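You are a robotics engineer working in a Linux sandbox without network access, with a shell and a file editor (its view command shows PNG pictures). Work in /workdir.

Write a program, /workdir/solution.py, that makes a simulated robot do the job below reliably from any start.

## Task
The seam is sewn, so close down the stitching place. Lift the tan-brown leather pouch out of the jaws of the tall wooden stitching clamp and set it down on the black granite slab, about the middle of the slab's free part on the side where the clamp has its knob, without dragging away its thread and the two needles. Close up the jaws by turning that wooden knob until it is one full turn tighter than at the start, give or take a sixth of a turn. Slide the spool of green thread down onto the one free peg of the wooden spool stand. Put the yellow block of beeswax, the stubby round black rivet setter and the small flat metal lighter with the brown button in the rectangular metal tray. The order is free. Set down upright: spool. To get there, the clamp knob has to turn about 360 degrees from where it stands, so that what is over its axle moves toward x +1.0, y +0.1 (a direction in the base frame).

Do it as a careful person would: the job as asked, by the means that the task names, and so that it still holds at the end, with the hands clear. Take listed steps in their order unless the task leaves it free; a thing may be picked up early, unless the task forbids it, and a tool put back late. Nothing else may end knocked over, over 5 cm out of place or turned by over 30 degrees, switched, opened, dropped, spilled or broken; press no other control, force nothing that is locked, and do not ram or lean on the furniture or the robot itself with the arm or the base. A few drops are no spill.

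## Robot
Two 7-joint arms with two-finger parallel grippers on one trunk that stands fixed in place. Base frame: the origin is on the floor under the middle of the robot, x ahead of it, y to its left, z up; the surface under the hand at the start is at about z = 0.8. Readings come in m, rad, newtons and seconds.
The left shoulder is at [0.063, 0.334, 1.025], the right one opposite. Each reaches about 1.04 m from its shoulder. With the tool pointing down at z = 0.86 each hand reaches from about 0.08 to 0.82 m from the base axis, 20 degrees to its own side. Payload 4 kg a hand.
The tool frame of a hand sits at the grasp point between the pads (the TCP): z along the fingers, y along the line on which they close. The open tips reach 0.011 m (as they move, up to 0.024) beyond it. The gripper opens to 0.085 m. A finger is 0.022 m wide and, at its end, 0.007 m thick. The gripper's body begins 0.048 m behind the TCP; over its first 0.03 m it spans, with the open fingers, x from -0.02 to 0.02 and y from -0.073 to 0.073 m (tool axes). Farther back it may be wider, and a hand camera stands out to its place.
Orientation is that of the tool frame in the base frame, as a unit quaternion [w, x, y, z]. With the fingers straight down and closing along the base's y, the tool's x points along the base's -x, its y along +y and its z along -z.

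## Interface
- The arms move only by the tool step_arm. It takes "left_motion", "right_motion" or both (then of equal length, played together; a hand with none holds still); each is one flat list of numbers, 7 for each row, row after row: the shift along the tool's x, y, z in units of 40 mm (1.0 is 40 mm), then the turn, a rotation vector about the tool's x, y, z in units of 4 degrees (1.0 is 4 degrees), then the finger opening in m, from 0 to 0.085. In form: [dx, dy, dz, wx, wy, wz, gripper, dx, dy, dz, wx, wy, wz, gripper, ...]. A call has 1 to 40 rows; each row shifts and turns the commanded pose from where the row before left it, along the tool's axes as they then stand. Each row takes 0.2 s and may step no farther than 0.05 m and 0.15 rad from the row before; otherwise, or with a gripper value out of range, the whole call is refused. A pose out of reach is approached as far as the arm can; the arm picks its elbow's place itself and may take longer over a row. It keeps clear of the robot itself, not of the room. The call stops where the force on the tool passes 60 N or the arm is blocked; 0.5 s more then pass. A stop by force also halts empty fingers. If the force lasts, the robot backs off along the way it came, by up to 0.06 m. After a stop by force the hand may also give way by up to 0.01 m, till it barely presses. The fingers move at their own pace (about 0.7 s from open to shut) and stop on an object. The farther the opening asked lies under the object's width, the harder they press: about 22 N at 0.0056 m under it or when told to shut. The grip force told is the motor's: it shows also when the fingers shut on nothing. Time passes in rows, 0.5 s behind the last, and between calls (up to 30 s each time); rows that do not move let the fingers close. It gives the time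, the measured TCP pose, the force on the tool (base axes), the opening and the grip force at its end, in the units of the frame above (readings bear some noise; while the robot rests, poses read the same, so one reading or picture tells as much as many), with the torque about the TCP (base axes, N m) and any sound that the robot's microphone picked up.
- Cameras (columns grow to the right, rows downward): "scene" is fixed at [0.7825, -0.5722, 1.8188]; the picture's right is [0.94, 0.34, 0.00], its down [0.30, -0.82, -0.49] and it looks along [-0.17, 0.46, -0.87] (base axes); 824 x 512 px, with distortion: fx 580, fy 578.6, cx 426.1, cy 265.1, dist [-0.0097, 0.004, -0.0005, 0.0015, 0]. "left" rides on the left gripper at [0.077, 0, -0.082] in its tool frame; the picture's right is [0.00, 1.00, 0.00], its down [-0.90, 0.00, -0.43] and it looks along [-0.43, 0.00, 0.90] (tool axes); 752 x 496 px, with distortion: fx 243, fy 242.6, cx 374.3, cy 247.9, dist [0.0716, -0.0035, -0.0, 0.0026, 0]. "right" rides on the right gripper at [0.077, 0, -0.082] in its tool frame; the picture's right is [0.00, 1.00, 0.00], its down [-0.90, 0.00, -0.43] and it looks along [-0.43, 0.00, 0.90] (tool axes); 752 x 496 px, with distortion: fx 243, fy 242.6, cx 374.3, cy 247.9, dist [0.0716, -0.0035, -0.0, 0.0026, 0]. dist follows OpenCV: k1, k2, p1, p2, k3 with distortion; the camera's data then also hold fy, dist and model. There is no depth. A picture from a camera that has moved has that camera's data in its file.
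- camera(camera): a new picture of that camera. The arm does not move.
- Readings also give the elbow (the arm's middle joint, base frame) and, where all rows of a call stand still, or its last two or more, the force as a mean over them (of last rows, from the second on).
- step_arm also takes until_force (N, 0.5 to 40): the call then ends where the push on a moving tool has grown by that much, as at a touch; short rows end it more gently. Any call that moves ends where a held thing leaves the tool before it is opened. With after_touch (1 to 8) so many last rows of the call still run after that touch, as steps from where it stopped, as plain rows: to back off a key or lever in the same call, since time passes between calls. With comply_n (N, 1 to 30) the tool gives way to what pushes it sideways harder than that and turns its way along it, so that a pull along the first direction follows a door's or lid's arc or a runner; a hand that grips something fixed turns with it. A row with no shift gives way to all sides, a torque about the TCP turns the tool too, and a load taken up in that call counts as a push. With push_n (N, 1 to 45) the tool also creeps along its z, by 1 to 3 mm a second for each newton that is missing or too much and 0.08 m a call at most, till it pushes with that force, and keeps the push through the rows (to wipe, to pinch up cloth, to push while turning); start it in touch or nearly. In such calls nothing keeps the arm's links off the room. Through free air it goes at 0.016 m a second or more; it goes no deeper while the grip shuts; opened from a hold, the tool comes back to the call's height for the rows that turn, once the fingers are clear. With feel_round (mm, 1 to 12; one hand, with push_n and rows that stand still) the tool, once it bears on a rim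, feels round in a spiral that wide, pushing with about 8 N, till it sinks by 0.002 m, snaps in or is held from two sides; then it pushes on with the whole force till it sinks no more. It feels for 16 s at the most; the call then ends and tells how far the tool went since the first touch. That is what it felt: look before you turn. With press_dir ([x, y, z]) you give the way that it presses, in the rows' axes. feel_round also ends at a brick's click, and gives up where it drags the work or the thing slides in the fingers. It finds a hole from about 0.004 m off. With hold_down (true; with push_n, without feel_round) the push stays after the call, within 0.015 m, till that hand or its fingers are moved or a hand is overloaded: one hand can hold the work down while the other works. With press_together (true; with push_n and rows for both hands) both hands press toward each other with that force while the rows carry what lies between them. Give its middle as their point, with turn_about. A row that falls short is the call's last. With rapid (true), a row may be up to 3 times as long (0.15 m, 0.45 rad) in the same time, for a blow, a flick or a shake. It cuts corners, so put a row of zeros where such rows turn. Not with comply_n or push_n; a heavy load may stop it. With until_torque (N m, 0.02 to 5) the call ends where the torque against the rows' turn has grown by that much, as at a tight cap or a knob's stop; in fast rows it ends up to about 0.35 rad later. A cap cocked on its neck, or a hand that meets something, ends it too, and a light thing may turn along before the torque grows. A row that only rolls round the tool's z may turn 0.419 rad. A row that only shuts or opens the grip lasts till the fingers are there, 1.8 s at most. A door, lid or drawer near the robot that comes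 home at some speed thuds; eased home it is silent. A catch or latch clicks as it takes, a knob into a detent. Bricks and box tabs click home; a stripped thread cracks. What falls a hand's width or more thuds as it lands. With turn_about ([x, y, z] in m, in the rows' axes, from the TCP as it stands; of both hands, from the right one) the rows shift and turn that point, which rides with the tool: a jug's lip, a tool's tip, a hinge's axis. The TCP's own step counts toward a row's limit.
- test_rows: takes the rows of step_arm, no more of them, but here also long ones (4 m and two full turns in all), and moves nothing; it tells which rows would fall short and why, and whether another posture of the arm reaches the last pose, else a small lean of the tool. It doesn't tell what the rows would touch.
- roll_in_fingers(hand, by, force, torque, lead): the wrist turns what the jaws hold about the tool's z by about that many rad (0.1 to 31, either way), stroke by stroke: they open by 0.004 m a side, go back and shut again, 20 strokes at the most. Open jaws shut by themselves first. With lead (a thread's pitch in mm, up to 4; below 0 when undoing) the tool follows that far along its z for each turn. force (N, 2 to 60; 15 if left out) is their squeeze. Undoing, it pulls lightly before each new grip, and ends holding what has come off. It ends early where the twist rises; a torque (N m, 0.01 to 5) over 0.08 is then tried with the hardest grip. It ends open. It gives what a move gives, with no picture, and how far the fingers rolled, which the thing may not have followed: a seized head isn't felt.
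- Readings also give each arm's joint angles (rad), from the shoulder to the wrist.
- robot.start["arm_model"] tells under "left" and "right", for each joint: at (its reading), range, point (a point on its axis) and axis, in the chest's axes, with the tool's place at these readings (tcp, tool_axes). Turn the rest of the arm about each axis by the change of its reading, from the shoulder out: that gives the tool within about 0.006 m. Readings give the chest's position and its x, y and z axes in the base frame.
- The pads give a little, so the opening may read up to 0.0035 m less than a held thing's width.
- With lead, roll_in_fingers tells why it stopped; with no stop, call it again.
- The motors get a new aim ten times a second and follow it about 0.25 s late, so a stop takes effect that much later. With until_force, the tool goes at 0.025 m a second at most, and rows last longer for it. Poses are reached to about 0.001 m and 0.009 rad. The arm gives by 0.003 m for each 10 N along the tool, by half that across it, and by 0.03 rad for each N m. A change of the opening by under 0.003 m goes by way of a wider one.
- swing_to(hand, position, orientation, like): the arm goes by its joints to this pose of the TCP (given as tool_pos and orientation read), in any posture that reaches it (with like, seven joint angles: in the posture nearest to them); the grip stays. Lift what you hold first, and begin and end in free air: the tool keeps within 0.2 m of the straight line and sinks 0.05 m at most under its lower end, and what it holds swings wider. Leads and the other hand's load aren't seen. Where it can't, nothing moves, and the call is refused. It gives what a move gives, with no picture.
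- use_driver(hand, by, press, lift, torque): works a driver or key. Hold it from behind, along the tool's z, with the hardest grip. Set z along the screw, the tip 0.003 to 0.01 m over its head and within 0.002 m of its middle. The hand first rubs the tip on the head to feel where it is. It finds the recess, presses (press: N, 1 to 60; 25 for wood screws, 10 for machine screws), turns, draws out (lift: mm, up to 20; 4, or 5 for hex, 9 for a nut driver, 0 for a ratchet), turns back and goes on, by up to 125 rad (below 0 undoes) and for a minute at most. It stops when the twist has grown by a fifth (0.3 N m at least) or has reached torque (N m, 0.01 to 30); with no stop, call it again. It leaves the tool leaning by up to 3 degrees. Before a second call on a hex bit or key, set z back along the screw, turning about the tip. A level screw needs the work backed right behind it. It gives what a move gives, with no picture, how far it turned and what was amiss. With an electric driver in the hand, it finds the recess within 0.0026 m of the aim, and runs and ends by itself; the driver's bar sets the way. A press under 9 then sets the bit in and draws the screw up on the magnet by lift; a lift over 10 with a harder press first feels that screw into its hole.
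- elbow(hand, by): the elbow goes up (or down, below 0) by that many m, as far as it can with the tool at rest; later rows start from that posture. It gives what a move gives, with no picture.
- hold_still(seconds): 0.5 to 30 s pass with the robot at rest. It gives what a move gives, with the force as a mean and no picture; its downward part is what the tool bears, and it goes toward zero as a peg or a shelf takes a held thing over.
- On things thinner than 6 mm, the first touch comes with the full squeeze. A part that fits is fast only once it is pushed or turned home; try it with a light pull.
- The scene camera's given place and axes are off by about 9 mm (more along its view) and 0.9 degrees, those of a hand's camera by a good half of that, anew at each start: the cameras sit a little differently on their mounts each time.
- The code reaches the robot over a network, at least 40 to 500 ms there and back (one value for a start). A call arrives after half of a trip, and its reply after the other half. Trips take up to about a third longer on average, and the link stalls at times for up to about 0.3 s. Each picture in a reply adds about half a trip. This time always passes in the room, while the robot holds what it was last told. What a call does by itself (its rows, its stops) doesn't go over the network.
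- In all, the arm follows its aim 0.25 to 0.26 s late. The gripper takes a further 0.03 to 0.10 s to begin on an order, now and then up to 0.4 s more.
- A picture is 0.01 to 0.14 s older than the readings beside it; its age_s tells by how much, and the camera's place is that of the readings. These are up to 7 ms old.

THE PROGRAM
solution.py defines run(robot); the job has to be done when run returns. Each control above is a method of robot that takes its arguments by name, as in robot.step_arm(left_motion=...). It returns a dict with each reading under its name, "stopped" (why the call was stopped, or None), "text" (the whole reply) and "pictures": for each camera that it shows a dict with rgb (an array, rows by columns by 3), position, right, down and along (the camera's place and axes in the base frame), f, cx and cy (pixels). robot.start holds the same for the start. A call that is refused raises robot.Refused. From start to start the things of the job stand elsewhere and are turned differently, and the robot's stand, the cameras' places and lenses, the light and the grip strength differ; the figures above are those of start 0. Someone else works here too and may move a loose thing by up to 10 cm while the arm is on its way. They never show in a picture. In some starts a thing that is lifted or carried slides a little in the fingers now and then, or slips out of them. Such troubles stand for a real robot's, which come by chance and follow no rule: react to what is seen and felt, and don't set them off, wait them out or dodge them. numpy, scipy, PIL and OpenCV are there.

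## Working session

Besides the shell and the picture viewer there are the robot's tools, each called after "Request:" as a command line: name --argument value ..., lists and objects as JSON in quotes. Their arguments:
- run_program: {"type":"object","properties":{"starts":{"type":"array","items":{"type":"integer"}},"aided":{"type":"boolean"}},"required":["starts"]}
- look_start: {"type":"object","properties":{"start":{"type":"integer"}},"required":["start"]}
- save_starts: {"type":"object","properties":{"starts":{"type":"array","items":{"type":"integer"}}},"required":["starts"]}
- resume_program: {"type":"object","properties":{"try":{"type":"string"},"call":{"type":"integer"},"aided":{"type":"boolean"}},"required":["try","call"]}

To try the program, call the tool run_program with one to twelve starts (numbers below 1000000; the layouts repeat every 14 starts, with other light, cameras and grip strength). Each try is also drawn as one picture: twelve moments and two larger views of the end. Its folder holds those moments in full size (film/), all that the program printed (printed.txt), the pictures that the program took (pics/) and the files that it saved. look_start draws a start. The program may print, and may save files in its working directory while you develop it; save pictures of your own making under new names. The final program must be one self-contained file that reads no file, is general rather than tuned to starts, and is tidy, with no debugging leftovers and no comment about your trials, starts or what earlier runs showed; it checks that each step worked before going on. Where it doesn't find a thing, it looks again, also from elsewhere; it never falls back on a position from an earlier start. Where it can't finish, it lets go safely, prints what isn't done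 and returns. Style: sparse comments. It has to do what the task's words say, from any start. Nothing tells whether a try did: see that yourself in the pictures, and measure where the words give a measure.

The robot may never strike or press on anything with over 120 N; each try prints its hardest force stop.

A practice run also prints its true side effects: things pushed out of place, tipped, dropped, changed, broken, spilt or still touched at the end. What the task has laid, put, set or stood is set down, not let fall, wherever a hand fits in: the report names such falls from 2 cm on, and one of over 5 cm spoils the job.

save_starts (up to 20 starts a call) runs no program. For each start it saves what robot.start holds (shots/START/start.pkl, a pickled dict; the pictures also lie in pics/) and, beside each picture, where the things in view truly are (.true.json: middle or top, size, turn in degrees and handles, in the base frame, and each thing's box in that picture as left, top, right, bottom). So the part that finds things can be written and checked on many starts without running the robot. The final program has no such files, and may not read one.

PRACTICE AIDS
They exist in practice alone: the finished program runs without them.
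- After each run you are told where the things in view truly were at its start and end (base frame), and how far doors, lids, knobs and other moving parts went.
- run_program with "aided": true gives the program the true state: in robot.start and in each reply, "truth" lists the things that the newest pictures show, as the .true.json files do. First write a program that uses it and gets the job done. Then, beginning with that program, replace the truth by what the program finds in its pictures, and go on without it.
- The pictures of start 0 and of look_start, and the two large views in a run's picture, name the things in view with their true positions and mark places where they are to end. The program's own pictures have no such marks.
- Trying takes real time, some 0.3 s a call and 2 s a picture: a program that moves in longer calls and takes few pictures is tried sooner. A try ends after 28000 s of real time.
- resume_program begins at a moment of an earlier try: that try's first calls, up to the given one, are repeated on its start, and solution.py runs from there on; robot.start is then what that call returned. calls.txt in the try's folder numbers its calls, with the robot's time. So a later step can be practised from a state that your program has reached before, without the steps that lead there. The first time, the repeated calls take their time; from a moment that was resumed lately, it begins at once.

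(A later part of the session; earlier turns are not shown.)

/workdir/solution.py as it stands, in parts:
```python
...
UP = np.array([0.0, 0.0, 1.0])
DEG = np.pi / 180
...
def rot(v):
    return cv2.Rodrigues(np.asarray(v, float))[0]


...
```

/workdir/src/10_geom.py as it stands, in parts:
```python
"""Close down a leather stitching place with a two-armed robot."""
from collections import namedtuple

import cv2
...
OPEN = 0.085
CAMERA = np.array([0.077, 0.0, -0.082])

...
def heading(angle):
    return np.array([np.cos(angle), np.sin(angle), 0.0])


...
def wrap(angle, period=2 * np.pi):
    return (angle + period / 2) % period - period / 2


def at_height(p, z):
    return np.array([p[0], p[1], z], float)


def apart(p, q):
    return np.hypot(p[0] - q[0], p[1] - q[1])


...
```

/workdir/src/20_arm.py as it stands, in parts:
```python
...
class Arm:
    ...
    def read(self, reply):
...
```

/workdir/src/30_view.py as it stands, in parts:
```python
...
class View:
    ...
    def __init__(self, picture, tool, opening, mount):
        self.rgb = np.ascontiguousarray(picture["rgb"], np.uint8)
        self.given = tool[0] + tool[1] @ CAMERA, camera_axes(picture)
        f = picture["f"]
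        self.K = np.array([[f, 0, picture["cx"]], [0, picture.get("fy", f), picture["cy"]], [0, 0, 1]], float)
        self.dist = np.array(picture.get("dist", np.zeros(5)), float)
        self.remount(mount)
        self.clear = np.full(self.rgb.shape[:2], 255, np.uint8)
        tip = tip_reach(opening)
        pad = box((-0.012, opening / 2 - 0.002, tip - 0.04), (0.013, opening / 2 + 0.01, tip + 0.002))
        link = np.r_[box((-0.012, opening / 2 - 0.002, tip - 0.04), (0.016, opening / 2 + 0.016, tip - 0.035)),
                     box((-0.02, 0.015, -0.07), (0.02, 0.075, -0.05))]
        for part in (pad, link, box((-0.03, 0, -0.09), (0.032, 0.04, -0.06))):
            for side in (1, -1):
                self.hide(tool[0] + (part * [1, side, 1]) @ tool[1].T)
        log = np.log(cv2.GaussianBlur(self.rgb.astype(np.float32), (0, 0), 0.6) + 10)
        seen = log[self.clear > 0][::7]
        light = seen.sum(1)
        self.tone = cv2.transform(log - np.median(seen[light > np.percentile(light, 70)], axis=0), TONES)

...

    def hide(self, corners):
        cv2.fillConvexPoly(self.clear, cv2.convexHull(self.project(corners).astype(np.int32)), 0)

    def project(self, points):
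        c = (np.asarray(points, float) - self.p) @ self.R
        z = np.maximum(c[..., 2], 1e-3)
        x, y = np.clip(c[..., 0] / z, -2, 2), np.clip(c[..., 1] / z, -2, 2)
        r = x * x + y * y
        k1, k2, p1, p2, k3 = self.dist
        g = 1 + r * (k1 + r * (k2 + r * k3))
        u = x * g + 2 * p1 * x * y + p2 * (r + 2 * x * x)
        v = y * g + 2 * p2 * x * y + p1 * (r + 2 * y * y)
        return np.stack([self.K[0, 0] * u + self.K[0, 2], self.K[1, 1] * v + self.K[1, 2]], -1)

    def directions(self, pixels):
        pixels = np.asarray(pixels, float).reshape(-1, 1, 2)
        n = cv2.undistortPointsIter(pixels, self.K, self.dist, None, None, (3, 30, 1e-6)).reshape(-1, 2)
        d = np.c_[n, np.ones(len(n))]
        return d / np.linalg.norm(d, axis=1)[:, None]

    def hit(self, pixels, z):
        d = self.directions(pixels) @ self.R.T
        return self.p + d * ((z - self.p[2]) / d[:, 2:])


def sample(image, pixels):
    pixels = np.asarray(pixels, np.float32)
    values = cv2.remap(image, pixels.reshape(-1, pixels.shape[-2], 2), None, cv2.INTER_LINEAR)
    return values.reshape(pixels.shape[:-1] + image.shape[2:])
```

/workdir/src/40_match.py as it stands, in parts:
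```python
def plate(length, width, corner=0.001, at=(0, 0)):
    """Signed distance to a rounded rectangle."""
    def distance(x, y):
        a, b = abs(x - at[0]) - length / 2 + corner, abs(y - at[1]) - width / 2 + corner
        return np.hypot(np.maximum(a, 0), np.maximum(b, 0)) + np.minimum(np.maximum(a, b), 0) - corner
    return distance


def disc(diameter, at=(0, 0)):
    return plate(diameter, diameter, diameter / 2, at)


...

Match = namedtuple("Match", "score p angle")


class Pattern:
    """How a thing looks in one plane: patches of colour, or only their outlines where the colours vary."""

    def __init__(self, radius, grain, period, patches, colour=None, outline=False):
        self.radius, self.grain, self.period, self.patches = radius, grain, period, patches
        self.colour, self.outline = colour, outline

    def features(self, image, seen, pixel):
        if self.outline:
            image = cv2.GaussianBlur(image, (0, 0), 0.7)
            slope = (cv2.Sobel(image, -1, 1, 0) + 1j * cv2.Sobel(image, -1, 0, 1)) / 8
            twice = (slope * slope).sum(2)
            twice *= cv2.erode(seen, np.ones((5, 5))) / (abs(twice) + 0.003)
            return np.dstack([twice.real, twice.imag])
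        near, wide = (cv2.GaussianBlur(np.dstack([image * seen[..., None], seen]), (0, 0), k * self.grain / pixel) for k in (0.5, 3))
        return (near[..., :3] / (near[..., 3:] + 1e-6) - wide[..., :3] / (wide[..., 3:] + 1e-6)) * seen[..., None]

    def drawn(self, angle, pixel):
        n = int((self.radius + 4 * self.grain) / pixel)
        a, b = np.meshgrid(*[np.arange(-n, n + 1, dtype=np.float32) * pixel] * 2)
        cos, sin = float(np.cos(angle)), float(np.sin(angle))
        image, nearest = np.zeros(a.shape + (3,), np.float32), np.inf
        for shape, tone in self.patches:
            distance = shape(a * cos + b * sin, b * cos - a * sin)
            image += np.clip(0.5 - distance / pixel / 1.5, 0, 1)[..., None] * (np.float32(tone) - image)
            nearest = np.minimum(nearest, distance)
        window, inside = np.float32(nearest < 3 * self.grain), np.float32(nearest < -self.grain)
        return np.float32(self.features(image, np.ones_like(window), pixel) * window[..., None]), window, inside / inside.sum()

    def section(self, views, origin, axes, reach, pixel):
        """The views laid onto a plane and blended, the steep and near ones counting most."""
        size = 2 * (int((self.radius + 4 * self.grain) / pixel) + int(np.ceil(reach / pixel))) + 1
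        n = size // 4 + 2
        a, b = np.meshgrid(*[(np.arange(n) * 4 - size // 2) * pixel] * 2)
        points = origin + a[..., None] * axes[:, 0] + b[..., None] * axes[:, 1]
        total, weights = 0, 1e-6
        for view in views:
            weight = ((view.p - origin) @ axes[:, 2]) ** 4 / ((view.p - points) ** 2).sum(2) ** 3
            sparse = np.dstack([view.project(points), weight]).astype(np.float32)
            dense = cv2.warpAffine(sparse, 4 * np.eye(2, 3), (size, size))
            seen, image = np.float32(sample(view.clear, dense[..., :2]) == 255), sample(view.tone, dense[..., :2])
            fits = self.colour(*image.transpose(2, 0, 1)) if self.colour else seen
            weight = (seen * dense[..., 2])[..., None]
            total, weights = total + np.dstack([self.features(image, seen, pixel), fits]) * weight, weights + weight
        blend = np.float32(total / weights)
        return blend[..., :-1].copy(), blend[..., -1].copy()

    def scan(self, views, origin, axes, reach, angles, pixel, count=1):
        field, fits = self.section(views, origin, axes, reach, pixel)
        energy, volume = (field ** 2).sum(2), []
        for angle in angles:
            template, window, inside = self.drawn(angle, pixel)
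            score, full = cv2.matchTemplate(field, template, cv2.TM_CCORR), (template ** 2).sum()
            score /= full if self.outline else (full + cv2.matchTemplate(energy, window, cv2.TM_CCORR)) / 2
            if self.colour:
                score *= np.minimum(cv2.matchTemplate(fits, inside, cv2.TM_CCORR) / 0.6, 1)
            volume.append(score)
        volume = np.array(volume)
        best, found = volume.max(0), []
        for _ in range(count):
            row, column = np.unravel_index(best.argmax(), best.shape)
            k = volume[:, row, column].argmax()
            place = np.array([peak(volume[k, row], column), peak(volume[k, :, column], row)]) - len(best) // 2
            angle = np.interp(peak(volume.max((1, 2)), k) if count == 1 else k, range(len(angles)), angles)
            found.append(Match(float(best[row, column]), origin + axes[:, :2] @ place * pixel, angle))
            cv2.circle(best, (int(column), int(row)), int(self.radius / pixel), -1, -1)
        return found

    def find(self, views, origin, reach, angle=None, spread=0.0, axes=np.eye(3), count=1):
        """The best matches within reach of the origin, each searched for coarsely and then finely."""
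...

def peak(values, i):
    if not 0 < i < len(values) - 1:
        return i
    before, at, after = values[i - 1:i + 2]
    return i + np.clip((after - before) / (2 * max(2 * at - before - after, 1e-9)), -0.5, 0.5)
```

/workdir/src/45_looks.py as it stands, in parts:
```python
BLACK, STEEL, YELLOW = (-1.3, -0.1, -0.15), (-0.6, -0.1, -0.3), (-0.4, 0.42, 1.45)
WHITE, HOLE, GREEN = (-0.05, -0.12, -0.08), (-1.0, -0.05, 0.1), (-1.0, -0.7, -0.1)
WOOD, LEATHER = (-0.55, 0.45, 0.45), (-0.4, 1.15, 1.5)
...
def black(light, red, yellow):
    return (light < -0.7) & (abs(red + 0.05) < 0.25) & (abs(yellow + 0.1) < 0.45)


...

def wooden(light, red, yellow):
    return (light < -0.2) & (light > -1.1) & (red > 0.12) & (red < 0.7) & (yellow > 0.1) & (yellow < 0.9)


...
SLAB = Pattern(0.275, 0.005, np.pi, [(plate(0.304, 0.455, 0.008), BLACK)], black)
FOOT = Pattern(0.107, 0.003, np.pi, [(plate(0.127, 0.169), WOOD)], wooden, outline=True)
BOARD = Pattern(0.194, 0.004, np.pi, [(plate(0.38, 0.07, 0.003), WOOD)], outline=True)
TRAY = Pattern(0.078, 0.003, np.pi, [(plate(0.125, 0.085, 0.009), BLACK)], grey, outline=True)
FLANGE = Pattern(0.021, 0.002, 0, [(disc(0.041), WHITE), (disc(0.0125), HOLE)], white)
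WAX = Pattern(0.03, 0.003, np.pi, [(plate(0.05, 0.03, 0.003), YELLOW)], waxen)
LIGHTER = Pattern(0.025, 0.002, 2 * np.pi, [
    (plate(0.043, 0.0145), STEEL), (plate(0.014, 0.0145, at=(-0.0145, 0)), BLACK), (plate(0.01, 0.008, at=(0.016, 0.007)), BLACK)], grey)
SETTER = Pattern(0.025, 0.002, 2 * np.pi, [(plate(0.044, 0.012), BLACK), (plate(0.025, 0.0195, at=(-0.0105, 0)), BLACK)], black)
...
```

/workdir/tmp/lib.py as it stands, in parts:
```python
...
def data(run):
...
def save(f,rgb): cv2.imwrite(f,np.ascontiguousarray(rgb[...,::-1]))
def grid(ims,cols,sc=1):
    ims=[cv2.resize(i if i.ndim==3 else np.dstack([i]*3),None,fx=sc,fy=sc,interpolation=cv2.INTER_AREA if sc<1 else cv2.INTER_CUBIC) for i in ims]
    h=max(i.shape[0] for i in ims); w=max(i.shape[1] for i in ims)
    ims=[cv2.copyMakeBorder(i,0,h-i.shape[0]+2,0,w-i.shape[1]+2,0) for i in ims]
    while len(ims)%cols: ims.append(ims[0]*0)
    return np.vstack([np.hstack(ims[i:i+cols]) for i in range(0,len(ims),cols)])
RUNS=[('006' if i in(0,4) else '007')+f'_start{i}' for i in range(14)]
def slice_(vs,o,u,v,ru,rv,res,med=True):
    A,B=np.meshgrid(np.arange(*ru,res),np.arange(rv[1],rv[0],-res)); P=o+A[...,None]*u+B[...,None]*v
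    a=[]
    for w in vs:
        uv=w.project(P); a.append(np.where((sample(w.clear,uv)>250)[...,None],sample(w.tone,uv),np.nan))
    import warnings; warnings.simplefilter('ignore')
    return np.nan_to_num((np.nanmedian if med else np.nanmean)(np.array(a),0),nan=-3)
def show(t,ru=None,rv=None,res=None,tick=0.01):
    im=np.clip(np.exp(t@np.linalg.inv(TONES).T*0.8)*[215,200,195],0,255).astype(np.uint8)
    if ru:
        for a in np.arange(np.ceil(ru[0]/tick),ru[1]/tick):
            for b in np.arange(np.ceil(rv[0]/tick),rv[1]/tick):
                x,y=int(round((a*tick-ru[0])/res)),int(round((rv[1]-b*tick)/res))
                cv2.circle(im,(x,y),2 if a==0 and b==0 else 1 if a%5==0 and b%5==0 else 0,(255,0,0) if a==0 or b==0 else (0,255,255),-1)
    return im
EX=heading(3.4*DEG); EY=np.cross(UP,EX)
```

View /workdir/tmp/a.png

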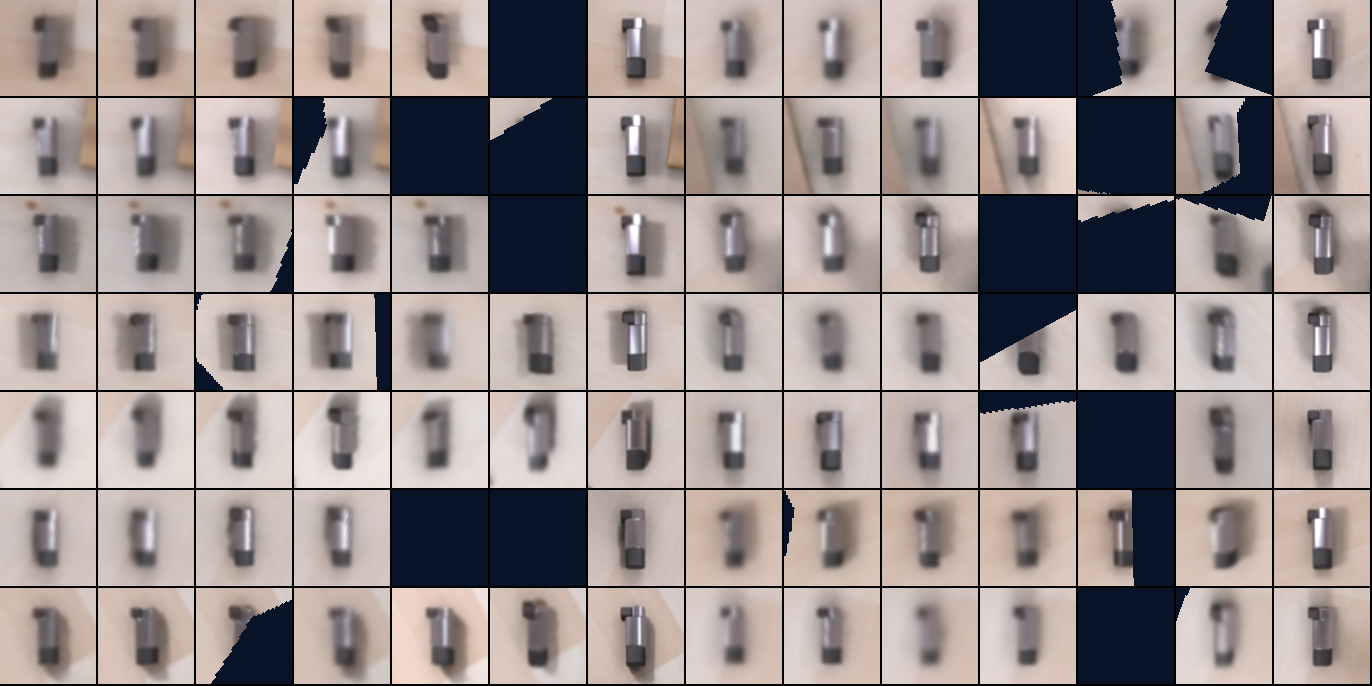

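```bash
cd /workdir; python - <<'E'
s=open('src/40_match.py').read()
s=s.replace("self.radius + 4 * self.grain","self.radius + 7 * self.grain").replace("nearest < 3 * self.grain","nearest < 7 * self.grain").replace("for k in (0.5, 3)","for k in (0.5, 3.5)")
open('src/40_match.py','w').write(s)
s=open('src/45_looks.py').read()
s=s.replace("at=(0.016, 0.007)), BLACK)], grey)","at=(0.016, 0.007)), BLACK)], drab)").replace("def wooden",'''def drab(light, red, yellow):
    return (abs(red) < 0.35) & (abs(yellow + 0.1) < 0.5)


def wooden''')
s=s.replace("FOOT = Pattern(0.107, 0.003, np.pi, [(plate(0.127, 0.169), WOOD)], wooden, outline=True)","FOOT = Pattern(0.107, 0.003, np.pi, [(plate(0.127, 0.169), WOOD)], wooden, outline=True)")
open('src/45_looks.py','w').write(s)
E
cat > tmp/t.py <<'E'
exec(open('tmp/lib.py').read())
cv2.setNumThreads(1)
X,Y=np.eye(3)[:2]
def rep(ms,p,a,per,ex=None):
    if ex is not None: ms=[m for m in ms if apart(m.p,ex)>.03]
    i=int(np.argmin([apart(m.p,p) for m in ms])); m=ms[i]; o=max([x.score for j,x in enumerate(ms) if apart(x.p,m.p)>.04]+[0])
    e=apart(m.p,p)*1e3
    return f"{m.score:.2f}/{o:.2f} {e:.1f} {wrap(m.angle-a,per or 1)/DEG*bool(per):+.0f}".ljust(18)
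for run in RUNS[int(sys.argv[1])::2]:
    d,V=data(run); T=d['T']; K=T['knob'][0]; z=d['level']; o=run[9:].rjust(2)+' '; t=time.time()
    o+=rep(TRAY.find([V['tray']],at_height(T['tray'][0],z+.03),.12,count=2),*T['tray'],np.pi)
    o+=rep(FLANGE.find([V['spool']],at_height(T['spool'][0],z+.047),.12,count=2),*T['spool'],0)
    for v in V.values():
        v.hide(K+[.157,.078,-.05]+box((-.154,-.23,-.03),(.154,.23,0))@rot(UP*.013).T)
        v.hide(T['tray'][0]+box((-.065,-.045,-.015),(.065,.045,.015))@rot(UP*T['tray'][1]).T)
        v.hide(d['peg']+Y*.15+box((-.035,-.19,-.014),(.035,.19,0)))
    for P,h,p,a,k in [(WAX,.014,*T['block'],'block'),(LIGHTER,.009,T['lighter'][0],T['lighter'][1]+np.pi/2,'lighter'),(SETTER,.01,T['setter'][0],3.4*DEG,'setter')]:
        o+='| '+rep(P.find(d['survey'],np.array([.55,.15,z+h]),.6,count=3),p,a,P.period,T['setter'][0] if P is LIGHTER else None)
        o+=rep(P.find([V[k]],at_height(p,z+h),.12,count=2),p,a,P.period)
    o+=f"x {SETTER.find([V['lighter']],at_height(T['lighter'][0],z+.01),.01)[0].score:.2f} {LIGHTER.find([V['setter']],at_height(T['setter'][0],z+.01),.01)[0].score:.2f}"
    print(o,round(time.time()-t))
E
(python tmp/t.py 0 > tmp/o0 & python tmp/t.py 1 > tmp/o1; wait); cat tmp/o0 tmp/o1
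```

```text
 0 0.94/0.21 0.4 -1  0.61/0.36 1.1 -0  | 0.86/0.00 1.6 -0  0.95/0.00 1.0 +0  | 0.76/0.52 0.9 -0  0.68/0.00 0.7 -0  | 0.70/0.62 0.7 +1  0.49/0.00 4.7 +179x 0.39 0.61 10
 2 0.93/0.48 0.3 -0  0.39/0.30 26.4 +0 | 0.87/0.31 0.6 -0  0.91/0.00 1.4 +1  | 0.75/0.00 0.3 +1  0.65/0.00 0.8 +1  | 0.78/0.52 0.3 +1  0.49/0.00 3.8 -178x 0.35 0.61 9
 4 0.98/0.47 2.1 +0  0.27/0.00 1.6 +0  | 0.90/0.36 1.9 +0  0.85/0.00 0.8 -1  | 0.71/0.53 1.3 +2  0.57/0.00 21.3 +90| 0.75/0.48 0.7 +1  0.49/0.27 6.1 -173x 0.43 0.58 9
 6 0.96/0.24 0.8 -0  0.42/0.37 0.5 -0  | 0.81/0.31 1.9 +0  0.87/0.00 0.7 +0  | 0.71/0.00 1.7 +0  0.66/0.00 1.4 -1  | 0.74/0.55 0.7 +1  0.59/0.00 2.2 +7  x 0.41 0.59 9
 8 0.95/0.25 0.8 +0  0.35/0.00 0.2 -0  | 0.76/0.32 1.9 -1  0.75/0.00 0.8 -0  | 0.76/0.00 2.2 -3  0.71/0.62 1.2 -0  | 0.74/0.55 1.1 +2  0.47/0.48 6.6 -9  x 0.60 0.58 9
10 0.95/0.23 1.3 +1  0.48/0.40 0.8 -0  | 0.89/0.00 1.1 -0  0.89/0.00 1.2 +1  | 0.66/0.51 0.6 -2  0.75/0.00 2.1 -0  | 0.76/0.57 1.0 +2  0.51/0.45 1.0 +172x 0.69 0.60 9
12 0.96/0.17 0.8 -0  0.37/0.27 1.3 +0  | 0.80/0.26 0.8 -1  0.83/0.00 0.7 +0  | 0.70/0.54 1.4 +1  0.62/0.57 1.3 +1  | 0.77/0.55 0.3 -0  0.58/0.34 3.5 -179x 0.50 0.59 9
 1 0.96/0.40 1.9 -0  0.45/0.00 0.7 -0  | 0.81/0.00 1.8 -0  0.84/0.00 1.2 +0  | 0.70/0.00 1.5 +2  0.68/0.00 1.3 +1  | 0.74/0.57 0.8 +2  0.49/0.18 4.4 +180x 0.42 0.61 10
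 3 0.94/0.40 0.9 -0  0.57/0.36 1.0 -0  | 0.84/0.23 0.6 +1  0.90/0.00 1.1 +1  | 0.74/0.00 0.6 -1  0.72/0.00 0.2 +1  | 0.77/0.53 0.3 +0  0.46/0.00 4.2 +178x 0.56 0.60 11
 5 0.95/0.23 0.6 +0  0.37/0.41 1.1 -0  | 0.90/0.35 0.8 +1  0.92/0.00 1.1 +1  | 0.67/0.50 1.8 +1  0.59/0.00 1.8 -0  | 0.78/0.51 1.1 +1  0.42/0.00 3.9 -180x 0.41 0.59 9
 7 0.96/0.26 0.6 +1  0.51/0.55 0.8 -0  | 0.83/0.00 1.9 -0  0.83/0.00 0.9 -0  | 0.79/0.00 0.2 -1  0.63/0.58 1.3 -1  | 0.74/0.59 1.0 +2  0.52/0.00 3.3 -180x 0.31 0.62 9
 9 0.97/0.15 0.5 +0  0.40/0.00 0.5 -0  | 0.84/0.21 1.1 -1  0.89/0.00 0.8 +1  | 0.74/0.00 1.8 -1  0.86/0.00 0.8 +1  | 0.75/0.55 1.2 +2  0.53/0.48 3.3 +178x 0.70 0.58 9
11 0.91/0.38 0.6 +0  0.07/0.00 119.3 +0| 0.74/0.37 2.8 +2  0.86/0.00 0.8 -0  | 0.70/0.00 0.6 +1  0.64/0.00 1.0 +3  | 0.77/0.51 0.7 +1  0.50/0.00 3.7 -180x 0.41 0.59 9
13 0.95/0.34 0.4 -0  0.47/0.42 0.8 -0  | 0.89/0.00 0.2 -1  0.80/0.00 0.9 -1  | 0.78/0.50 0.8 -1  0.86/0.00 0.7 -1  | 0.75/0.56 0.3 +2  0.74/0.00 0.4 +3  x 0.66 0.61 9
```

```bash
cd /workdir; python - <<'E'
s=open('src/10_geom.py').read()
s=s.replace("from collections import namedtuple\n","import copy\nfrom collections import namedtuple\n")
s+='''class Solid:
    """A box in the room."""

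    def __init__(self, centre, size, axes):
        self.centre, self.half, self.axes = np.array(centre, float), np.array(size) / 2, axes

    def distance(self, points):
        d = abs((points - self.centre) @ self.axes) - self.half
        return np.linalg.norm(np.maximum(d, 0), axis=-1) + np.minimum(d.max(-1), 0)

    def hit(self, origin, rays):
        start, rays = (origin - self.centre) @ self.axes, rays @ self.axes + 1e-9
        middle, span = -start / rays, self.half / abs(rays)
        return np.maximum((middle - span).max(-1), 0) < (middle + span).min(-1)


'''
open('src/10_geom.py','w').write(s)
s=open('src/30_view.py').read()
s=s.replace('''                self.hide(tool[0] + (part * [1, side, 1]) @ tool[1].T)
''','''                corners = self.project(tool[0] + (part * [1, side, 1]) @ tool[1].T)
                cv2.fillConvexPoly(self.clear, cv2.convexHull(corners.astype(np.int32)), 0)
''')
a=s.index('    def hide'); b=s.index('    def project')
s=s[:a]+'''    def without(self, solids):
        """The same view, blind where it shows these solids."""
        other, (rows, columns) = copy.copy(self), self.clear.shape
        u, v = np.meshgrid(np.arange(columns // 8 + 2) * 8, np.arange(rows // 8 + 2) * 8)
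        sparse = (self.directions(np.dstack([u, v])) @ self.R.T).reshape(u.shape + (3,))
        rays = cv2.warpAffine(sparse, 8 * np.eye(2, 3), (columns, rows))
        other.clear = self.clear.copy()
        for solid in solids:
            other.clear[solid.hit(self.p, rays)] = 0
        return other

'''+s[b:]
a=s.index('    def hit(self, pixels'); b=s.index('def sample')
s=s[:a].rstrip()+'\n\n\n'+s[b:]
open('src/30_view.py','w').write(s)
s=open('src/40_match.py').read()
a=s.index('class Pattern'); b=s.index('    def drawn')
s=s[:a]+'''class Pattern:
    """How a thing looks in one plane: patches of colour, and how much their outlines count against their colours."""

    def __init__(self, radius, grain, period, outline, colour, *patches):
        self.radius, self.grain, self.period = radius, grain, period
        self.outline, self.colour, self.patches = outline, colour, patches

    def features(self, image, seen, pixel):
        """Three channels of local contrast and two of edge direction."""
        known = np.dstack([image * seen[..., None], seen])
        near, wide = (cv2.GaussianBlur(known, (0, 0), k * self.grain / pixel) for k in (0.5, 3.5))
        contrast = (near[..., :3] / (near[..., 3:] + 1e-6) - wide[..., :3] / (wide[..., 3:] + 1e-6)) * seen[..., None]
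        image = cv2.GaussianBlur(image, (0, 0), 0.7)
        slope = (cv2.Sobel(image, -1, 1, 0) + 1j * cv2.Sobel(image, -1, 0, 1)) / 8
        twice = (slope * slope).sum(2)
        twice *= cv2.erode(seen, np.ones((3, 3))) / (abs(twice) + (0.003 if pixel >= self.grain else 0.001))
        return np.dstack([contrast, twice.real, twice.imag])

'''+s[b:]
a=s.index('        return blend[..., :-1]'); b=s.index('        volume = np.array(volume)')
s=s[:a]+'''        return np.float32(total / weights)

    def scan(self, views, origin, axes, reach, angles, pixel, count=1):
        field, volume = self.section(views, origin, axes, reach, pixel), []
        energy = (field[..., :3] ** 2).sum(2)
        for angle in angles:
            template, window, inside = self.drawn(angle, pixel)
            colours, edges, score = template[..., :3], template[..., 3:], 0
            if self.outline > 0:
                score += self.outline * correlate(field[..., 3:5], edges) / (edges ** 2).sum()
            if self.outline < 1:
                both = (colours ** 2).sum() + correlate(energy, window)
                score += (1 - self.outline) * 2 * correlate(field[..., :3], colours) / both
            volume.append(score * np.minimum(correlate(field[..., 5], inside) / 0.6, 1) if self.colour else score)
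'''+s[b:]
s=s.replace("        blend = np.float32(total / weights)\n","")
s=s.replace('def peak(','''def correlate(image, template):
    return cv2.matchTemplate(np.ascontiguousarray(image), np.ascontiguousarray(template), cv2.TM_CCORR)


def peak(''')
open('src/40_match.py','w').write(s)
s=open('src/45_looks.py').read()
s=s[:s.index('SLAB =')]+'''SLAB = Pattern(0.275, 0.005, np.pi, 0, black, (plate(0.304, 0.455, 0.008), BLACK))
FOOT = Pattern(0.107, 0.003, np.pi, 1, wooden, (plate(0.127, 0.169), WOOD))
BOARD = Pattern(0.194, 0.004, np.pi, 1, None, (plate(0.38, 0.07, 0.003), WOOD))
TRAY = Pattern(0.078, 0.003, np.pi, 1, grey, (plate(0.125, 0.085, 0.009), BLACK))
FLANGE = Pattern(0.021, 0.0015, 0, 0.7, white, (disc(0.041), (0.2, -0.12, -0.08)), (disc(0.0125), HOLE))
WAX = Pattern(0.03, 0.003, np.pi, 0, waxen, (plate(0.05, 0.03, 0.003), YELLOW))
LIGHTER = Pattern(0.025, 0.002, 2 * np.pi, 0.4, drab, (plate(0.043, 0.0145), STEEL),
                  (plate(0.014, 0.0145, at=(-0.0145, 0)), BLACK), (plate(0.01, 0.008, at=(0.016, 0.007)), BLACK))
SETTER = Pattern(0.025, 0.002, 2 * np.pi, 0.4, black, (plate(0.044, 0.012), BLACK), (plate(0.025, 0.0195, at=(-0.0105, 0)), BLACK))
STAR = Pattern(0.031, 0.0012, 72 * DEG, 1, None, (star, WOOD), (disc(0.0205), BLACK))


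'''
open('src/45_looks.py','w').write(s)
E
cat > tmp/t.py <<'E'
exec(open('tmp/lib.py').read())
cv2.setNumThreads(1)
X,Y=np.eye(3)[:2]
def rep(ms,p,a,per,ex=None):
    if ex is not None: ms=[m for m in ms if apart(m.p,ex)>.03]
    i=int(np.argmin([apart(m.p,p) for m in ms])); m=ms[i]; o=max([x.score for j,x in enumerate(ms) if apart(x.p,m.p)>.02]+[0])
    e=apart(m.p,p)*1e3
    return f"{m.score:.2f}/{o:.2f} {e:.1f} {wrap(m.angle-a,per or 1)/DEG*bool(per):+.0f}".ljust(18)
for run in RUNS[int(sys.argv[1])::2]:
    d,V=data(run); T=d['T']; K=T['knob'][0]; z=d['level']; o=run[9:].rjust(2)+' '; t=time.time()
    s0=SLAB.find(d['survey'],K+[.157,.078,z+.03-K[2]],.02,0,.03)[0]
    s=SLAB.find([V['setter']],s0.p,.005,s0.angle)[0]
    e=lambda s:(s.p-T['setter'][0])@heading(s.angle+np.pi/2)-.2275
    o+=f"gap {e(s0)*1e3:.1f} {e(s)*1e3:.1f} "
    S=[Solid(s.p-UP*.015,(.304,.455,.03),rot(UP*s.angle)),Solid(T['tray'][0],(.13,.09,.03),rot(UP*T['tray'][1])),Solid(d['peg']+Y*.15+UP*.015,(.07,.38,.06),np.eye(3))]
    sv=[v.without(S) for v in d['survey']]
    for P,h,p,a,k in [(FLANGE,.047,*T['spool'],'spool'),(LIGHTER,.009,T['lighter'][0],T['lighter'][1]+np.pi/2,'lighter'),(SETTER,.01,T['setter'][0],3.4*DEG,'setter')]:
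        o+='| '+rep(P.find(sv if P is not FLANGE else d['survey'],np.array([.55,.15,z+h]),.6,count=3),p,a,P.period,T['setter'][0] if P is LIGHTER else None)
        o+=rep(P.find([V[k].without(S if P is not FLANGE else [])],at_height(p,z+h),.12,count=2),p,a,P.period)
    o+=f"x {SETTER.find([V['lighter']],at_height(T['lighter'][0],z+.01),.01)[0].score:.2f} {LIGHTER.find([V['setter'].without(S)],at_height(T['setter'][0],z+.01),.01)[0].score:.2f}"
    print(o,round(time.time()-t))
E
(python tmp/t.py 0 > tmp/o0 & python tmp/t.py 1 > tmp/o1; wait); cat tmp/o0 tmp/o1
cat > tmp/t2.py <<'E'
exec(open('tmp/lib.py').read())
A=np.column_stack([EX,UP,-EY])
for run in RUNS:
    d,V=data(run); K=d['T']['knob'][0]; o=run[9:].rjust(2)
    for dep in (-.008,-.011,-.014):
        for k in('knob0','knob1'):
            m=STAR.find([V[k]],K+EY*dep,.01,axes=A)[0]; e=(m.p-K)@A*1e3
            o+=f" | {m.score:.2f} {e[0]:+.1f} {e[1]:+.1f} {wrap(m.angle,72*DEG)/DEG:+.0f}"
    print(o)
E
python tmp/t2.py
```

```text
 0 gap 16.2 15.6 | 0.75/0.61 0.2 -0  0.77/0.45 0.9 -0  | 0.69/0.48 0.8 -1  0.68/0.47 0.0 -1  | 0.66/0.57 2.6 +0  0.53/0.12 4.9 -178x 0.40 0.51 23
 2 gap 15.4 14.9 | 0.81/0.60 1.1 +0  0.84/0.49 1.0 +0  | 0.72/0.45 0.1 +1  0.67/0.50 0.4 +1  | 0.75/0.49 0.7 +1  0.53/0.11 3.5 -179x 0.34 0.54 22
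 4 gap 16.4 15.1 | 0.76/0.79 90.0 +0 0.87/0.46 1.6 +0  | 0.63/0.43 1.1 +1  0.63/0.48 0.8 +0  | 0.73/0.44 0.7 +0  0.51/0.21 5.8 -172x 0.40 0.48 24
 6 gap 16.6 14.7 | 0.76/0.77 157.2 -00.71/0.20 0.3 -0  | 0.64/0.41 1.3 -0  0.65/0.41 1.4 -1  | 0.72/0.50 1.1 +0  0.62/0.22 1.5 +3  x 0.38 0.50 27
 8 gap 16.8 15.2 | 0.75/0.72 77.0 -0 0.82/0.43 0.2 -0  | 0.67/0.38 1.9 -4  0.71/0.48 0.2 +1  | 0.74/0.51 0.6 +1  0.53/0.50 4.6 -179x 0.55 0.52 25
10 gap 15.1 14.6 | 0.79/0.78 180.0 -00.71/0.15 0.9 -0  | 0.63/0.44 0.1 -3  0.75/0.47 1.2 -1  | 0.75/0.57 0.8 +1  0.55/0.31 2.2 -179x 0.64 0.52 26
12 gap 15.9 14.6 | 0.84/0.62 0.2 +0  0.78/0.16 1.0 +0  | 0.66/0.40 1.0 +1  0.65/0.47 0.5 +1  | 0.71/0.50 0.7 +0  0.60/0.26 3.3 -179x 0.50 0.49 26
 1 gap 16.7 15.4 | 0.82/0.70 0.1 -0  0.80/0.15 0.7 -0  | 0.65/0.40 1.3 +1  0.69/0.50 1.0 +0  | 0.69/0.50 1.3 +1  0.53/0.13 4.2 -179x 0.45 0.53 22
 3 gap 15.9 14.8 | 0.74/0.66 0.6 -0  0.78/0.47 0.9 -0  | 0.70/0.42 0.4 -1  0.70/0.49 1.1 +1  | 0.72/0.50 0.6 -1  0.51/0.11 4.0 -180x 0.54 0.53 23
 5 gap 16.0 15.1 | 0.77/0.79 115.9 -00.86/0.48 0.8 -0  | 0.63/0.38 1.8 +1  0.58/0.35 1.7 -0  | 0.80/0.42 1.9 +0  0.46/0.10 3.7 -179x 0.42 0.50 24
 7 gap 15.5 14.6 | 0.78/0.78 188.5 -00.81/0.32 0.7 -0  | 0.73/0.45 0.2 -1  0.62/0.45 0.9 -1  | 0.73/0.52 0.7 +1  0.56/0.19 3.2 -179x 0.30 0.54 25
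 9 gap 16.1 15.1 | 0.81/0.81 136.9 -00.84/0.22 0.4 -0  | 0.69/0.49 1.5 -1  0.81/0.54 0.2 +0  | 0.73/0.50 0.3 +1  0.57/0.36 3.8 +180x 0.68 0.51 23
11 gap 15.2 15.6 | 0.79/0.76 0.7 +0  0.08/0.08 119.5 +0| 0.63/0.37 0.3 +1  0.64/0.49 0.4 +1  | 0.75/0.44 1.3 -0  0.56/0.12 3.4 -180x 0.42 0.53 24
13 gap 16.0 15.2 | 0.72/0.75 1.0 -0  0.80/0.21 0.6 -0  | 0.71/0.44 0.7 -1  0.79/0.47 0.6 -1  | 0.74/0.49 0.7 +1  0.80/0.30 0.5 +2  x 0.61 0.54 23
 0 | 0.61 +1.7 -6.2 -35 | 0.65 +0.5 -5.7 -36 | 0.64 +0.8 -2.8 -35 | 0.71 +0.0 -2.8 -35 | 0.65 -0.2 +0.6 -35 | 0.71 -0.4 +0.4 -36
 1 | 0.61 +2.3 -5.9 -35 | 0.64 +1.2 -5.4 -36 | 0.64 +1.3 -2.4 -35 | 0.71 +0.7 -2.4 -35 | 0.65 +0.3 +1.0 -36 | 0.71 +0.2 +0.9 -36
 2 | 0.57 +2.6 -7.1 -36 | 0.64 +1.3 -6.0 -36 | 0.61 +1.5 -3.5 -35 | 0.69 +0.8 -2.9 -36 | 0.62 +0.4 +0.1 -35 | 0.70 +0.4 +0.3 -35
 3 | 0.51 -0.6 -9.9 +36 | 0.51 -0.8 -9.1 +36 | 0.53 -0.8 -5.2 -36 | 0.53 -0.9 -4.5 +36 | 0.55 -0.8 -0.7 -35 | 0.55 -1.0 -0.0 -36
 4 | 0.55 +2.5 -5.5 -35 | 0.60 +1.3 -5.2 -36 | 0.59 +1.5 -2.0 -35 | 0.66 +0.8 -1.9 -35 | 0.61 +0.5 +1.3 -35 | 0.68 +0.3 +1.5 +36
 5 | 0.59 +3.1 -6.1 -35 | 0.63 +1.8 -6.1 +36 | 0.64 +2.1 -2.5 -35 | 0.71 +1.4 -2.9 -36 | 0.65 +1.1 +1.1 -35 | 0.71 +0.8 +0.5 +36
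 6 | 0.66 +1.4 -4.5 -35 | 0.68 +0.5 -3.5 -36 | 0.69 +0.6 -1.2 -36 | 0.73 +0.2 -0.6 -36 | 0.69 -0.3 +1.9 -36 | 0.72 -0.1 +2.4 +36
 7 | 0.62 +1.9 -6.1 -36 | 0.66 +1.0 -6.0 +36 | 0.64 +0.8 -2.5 -36 | 0.72 +0.4 -3.0 +36 | 0.64 -0.2 +1.0 -36 | 0.71 -0.1 +0.3 +36
 8 | 0.54 +1.4 -6.9 -35 | 0.61 +0.5 -7.2 -36 | 0.58 +0.4 -3.2 -36 | 0.68 +0.1 -3.7 -35 | 0.59 -0.5 +0.4 +36 | 0.71 -0.3 +0.2 +36
 9 | 0.61 +1.3 -6.3 -35 | 0.63 +0.3 -6.5 -36 | 0.64 +0.3 -2.8 -35 | 0.71 +0.0 -3.3 -36 | 0.65 -0.4 +0.6 -36 | 0.72 -0.2 -0.1 -36
10 | 0.60 +2.7 -6.7 -36 | 0.65 +1.7 -5.7 +36 | 0.62 +1.7 -3.0 -35 | 0.71 +1.4 -2.5 -36 | 0.63 +0.7 +0.9 -35 | 0.69 +1.1 +1.0 +36
11 | 0.62 +1.8 -5.9 -36 | 0.65 +0.8 -6.0 -36 | 0.66 +0.8 -2.1 -35 | 0.73 +0.3 -2.7 -36 | 0.67 -0.1 +1.5 -36 | 0.74 -0.4 +1.0 +35
12 | 0.66 +1.6 -5.7 +36 | 0.67 +0.9 -5.4 -36 | 0.71 +0.7 -2.2 +36 | 0.73 +0.4 -2.2 +36 | 0.71 -0.1 +1.2 +35 | 0.73 -0.1 +1.2 +35
13 | 0.63 +2.1 -7.0 +35 | 0.66 +0.9 -5.9 +36 | 0.64 +0.9 -3.2 -36 | 0.73 +0.3 -3.0 +36 | 0.65 -0.4 +0.7 -35 | 0.75 -0.5 +0.4 -36
```

```bash
cd /workdir; cat > tmp/t.py <<'E'
exec(open('tmp/lib.py').read())
X,Y=np.eye(3)[:2]; ims=[]
for i in (0,5,13,8):
    d,V=data(RUNS[i]); T=d['T']; K=T['knob'][0]; z=d['level']
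    s0=SLAB.find(d['survey'],K+[.157,.078,z+.03-K[2]],.02,0,.03)[0]
    s=SLAB.find([V['setter']],s0.p,.005,s0.angle)[0]
    S=[Solid(s.p-UP*.015,(.304,.455,.03),rot(UP*s.angle))]; v=V['setter'].without(S); p=at_height(T['setter'][0],.81)
    f=SETTER.section([v],p,np.eye(3),.004,.0004)
    ims+= [show(slice_([v],p,X,-Y,(-.043,.043),(-.043,.043),.0004)),show(f[...,:3]-[.3,0,0]),(128+100*f[...,3]).astype(np.uint8),(f[...,5]*255).astype(np.uint8)]
    t,w,n=SETTER.drawn(0.06,.0004); ims+=[show(t[...,:3]-[.3,0,0]),(128+100*t[...,3]).astype(np.uint8)]
    print(SETTER.find([v],p,.01,0.06),SETTER.find([v],p,.01,3.2))
save('tmp/a.png',grid(ims,6))
E
python tmp/t.py
```

```text
[Match(score=0.478403776884079, p=array([ 0.8558, -0.2075,  0.81  ]), angle=np.float64(-0.13999999999999999))] [Match(score=0.5345671772956848, p=array([ 0.8544, -0.2083,  0.81  ]), angle=np.float64(3.2220676799615227))]
[Match(score=0.41896718740463257, p=array([0.7058, 0.0425, 0.81  ]), angle=np.float64(-0.13999999999999999))] [Match(score=0.4569871723651886, p=array([0.7048, 0.0407, 0.81  ]), angle=np.float64(3.2202956179777784))]
[Match(score=0.7968201637268066, p=array([ 0.755 , -0.0134,  0.81  ]), angle=np.float64(0.09124783635139468))] [Match(score=0.5831859111785889, p=array([ 0.7538, -0.013 ,  0.81  ]), angle=np.float64(3.042614394426346))]
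[Match(score=0.45447438955307007, p=array([0.7051, 0.043 , 0.81  ]), angle=np.float64(-0.13999999999999999))] [Match(score=0.5246513485908508, p=array([0.7042, 0.0414, 0.81  ]), angle=np.float64(3.211722528934479))]
```

View /workdir/tmp/a.png

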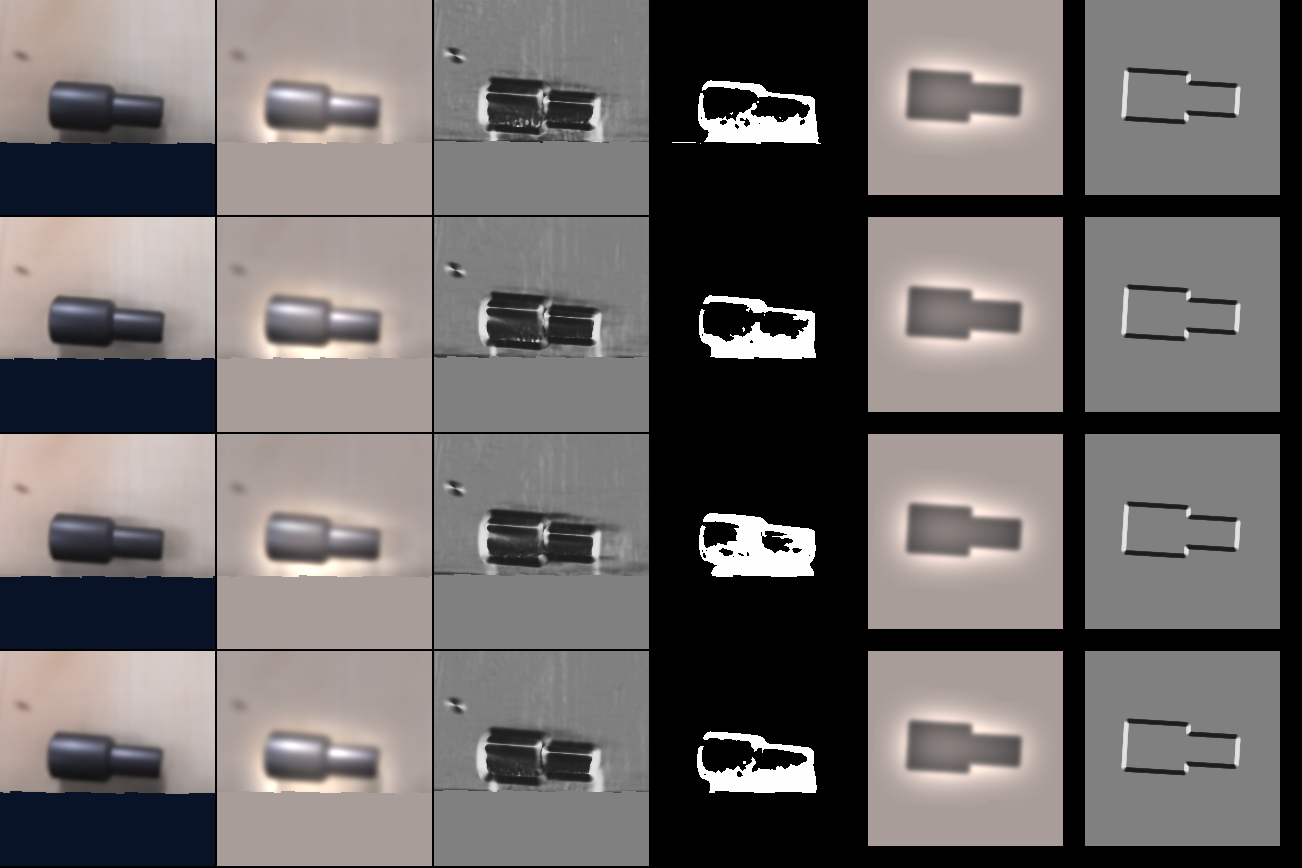

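```bash
cd /workdir; python - <<'E'
s=open('src/45_looks.py').read()
s=s.replace("return (light < -0.7) & (abs(red + 0.05) < 0.25) & (abs(yellow + 0.1) < 0.45)","return (light < -0.55) & (abs(red + 0.08) < 0.28) & (abs(yellow + 0.35) < 0.7)")
s=s.rstrip()+'''
SEAM = Pattern(0.05, 0.001, 2 * np.pi, 1, None, (bent_strip, WOOD))


'''
open('src/45_looks.py','w').write(s)
s=open('src/40_match.py').read()
s=s.replace('Match = namedtuple','''def bent_strip(x, y):
    """The pouch's upper edge, whose free end bends to the side."""
    return plate(0.086, 0.0045, at=(0.005, 0))(x, y - np.maximum(-x, 0) * np.tan(BEND))


Match = namedtuple''')
open('src/40_match.py','w').write(s)
s=open('src/10_geom.py').read().replace("CAMERA =","BEND = 10 * DEG\nCAMERA ="); open('src/10_geom.py','w').write(s)
E
cat > tmp/t2.py <<'E'
exec(open('tmp/lib.py').read())
for run in RUNS:
    d,V=data(run); P=d['T']['pouch'][0]; o=run[9:].rjust(2)
    for k in('pouch1','pouch0'):
      for z in (1.084,1.086):
        ms=SEAM.find([V[k]],at_height(P-EX*.015-EY*.004,z),.012,3.4*DEG,.05,count=1); m=ms[0]; e=(m.p-P)*1e3
        o+=f" | {m.score:.2f} {e@EX:+.1f} {e@EY:+.1f} {m.angle/DEG:+.1f}"
    T=d['T']; K=T['knob'][0]; z=d['level']
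    s=SLAB.find([V['setter']],K+[.157,.078,z+.03-K[2]],.005,.012)[0]
    m=SETTER.find([V['setter'].without([Solid(s.p-UP*.015,(.304,.455,.03),rot(UP*s.angle))])],at_height(T['setter'][0],z+.01),.1)[0]; e=(m.p-T['setter'][0])*1e3
    print(o,f" || {m.score:.2f} {e@EX:+.1f} {e@EY:+.1f} {m.angle/DEG:+.1f}  gap {((s.p-m.p)@heading(s.angle+np.pi/2)-.2275)*1e3:.1f}")
E
python tmp/t2.py
```

```text
 0 | 0.91 -25.4 -3.0 +0.3 | 0.91 -26.0 -2.8 +0.5 | 0.90 -14.7 -2.6 +2.9 | 0.90 -11.8 -4.6 +3.5  || 0.75 -0.1 +0.3 +5.5  gap 15.3
 1 | 0.92 -16.0 -4.7 +2.5 | 0.92 -23.6 -3.9 +1.4 | 0.89 -13.2 -3.0 +3.4 | 0.90 -15.0 -4.4 +3.5  || 0.76 +1.0 -0.0 +5.5  gap 15.3
 2 | 0.87 -25.0 -3.5 -0.6 | 0.87 -25.6 -3.3 -0.1 | 0.91 -14.7 -3.3 +3.1 | 0.91 -14.8 -4.9 +3.6  || 0.77 -0.3 -0.3 +5.5  gap 15.2
 3 | 0.90 -26.5 -3.1 +0.2 | 0.91 -26.7 -2.9 +0.5 | 0.89 -15.4 -3.6 +3.3 | 0.89 -16.4 -5.1 +3.7  || 0.78 -1.0 -0.3 +5.2  gap 15.2
 4 | 0.91 -27.3 -3.5 +0.4 | 0.91 -27.8 -3.4 +0.7 | 0.91 -10.6 -4.0 +3.9 | 0.91 -13.2 -5.4 +4.0  || 0.74 +0.0 -0.6 +5.5  gap 15.6
 5 | 0.91 -24.5 -3.8 +0.6 | 0.91 -24.9 -3.7 +0.8 | 0.91 -14.0 -3.9 +3.3 | 0.91 -11.1 -5.9 +3.7  || 0.78 +0.0 -0.5 +5.1  gap 15.6
 6 | 0.91 -26.1 -2.4 +0.5 | 0.92 -26.6 -2.3 +0.8 | 0.87 -11.6 -2.0 +3.6 | 0.88 -13.3 -3.4 +3.8  || 0.76 +1.0 -0.3 +5.3  gap 15.0
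 7 | 0.88 -25.5 -3.5 +0.0 | 0.89 -25.8 -3.4 +0.3 | 0.89 -14.3 -3.1 +3.1 | 0.89 -17.0 -4.4 +3.1  || 0.79 +0.1 -0.3 +5.3  gap 14.9
 8 | 0.90 -25.2 -3.4 +0.4 | 0.94 -15.9 -4.3 +2.8 | 0.89 -13.8 -2.3 +3.4 | 0.89 -10.6 -4.3 +3.9  || 0.73 -0.4 +0.2 +5.8  gap 15.1
 9 | 0.89 -26.1 -2.4 -0.0 | 0.90 -26.4 -2.2 +0.3 | 0.91 -9.2 -3.7 +3.9 | 0.91 -12.6 -5.0 +3.6  || 0.75 -0.6 +0.3 +5.5  gap 14.8
10 | 0.92 -23.5 -3.9 +1.1 | 0.93 -23.8 -3.8 +1.3 | 0.89 -13.6 -3.7 +3.1 | 0.89 -15.2 -5.1 +3.3  || 0.80 +0.5 -1.4 +5.4  gap 15.9
11 | 0.00 -29.8 -17.1 -5.2 | 0.00 -29.8 -17.1 -5.2 | 0.00 -29.8 -17.1 -5.2 | 0.00 -29.8 -17.1 -5.2  || 0.78 +0.3 +0.0 +5.7  gap 15.6
12 | 0.90 -24.2 -3.6 +0.4 | 0.91 -24.8 -3.4 +0.6 | 0.92 -8.6 -3.4 +3.7 | 0.92 -10.6 -4.8 +3.9  || 0.72 -0.0 -0.6 +5.7  gap 15.1
13 | 0.91 -25.2 -3.1 +0.6 | 0.92 -25.6 -3.0 +0.9 | 0.85 -14.8 -3.2 +3.0 | 0.85 -17.0 -4.5 +3.1  || 0.81 -0.0 -0.4 +5.4  gap 15.7
```

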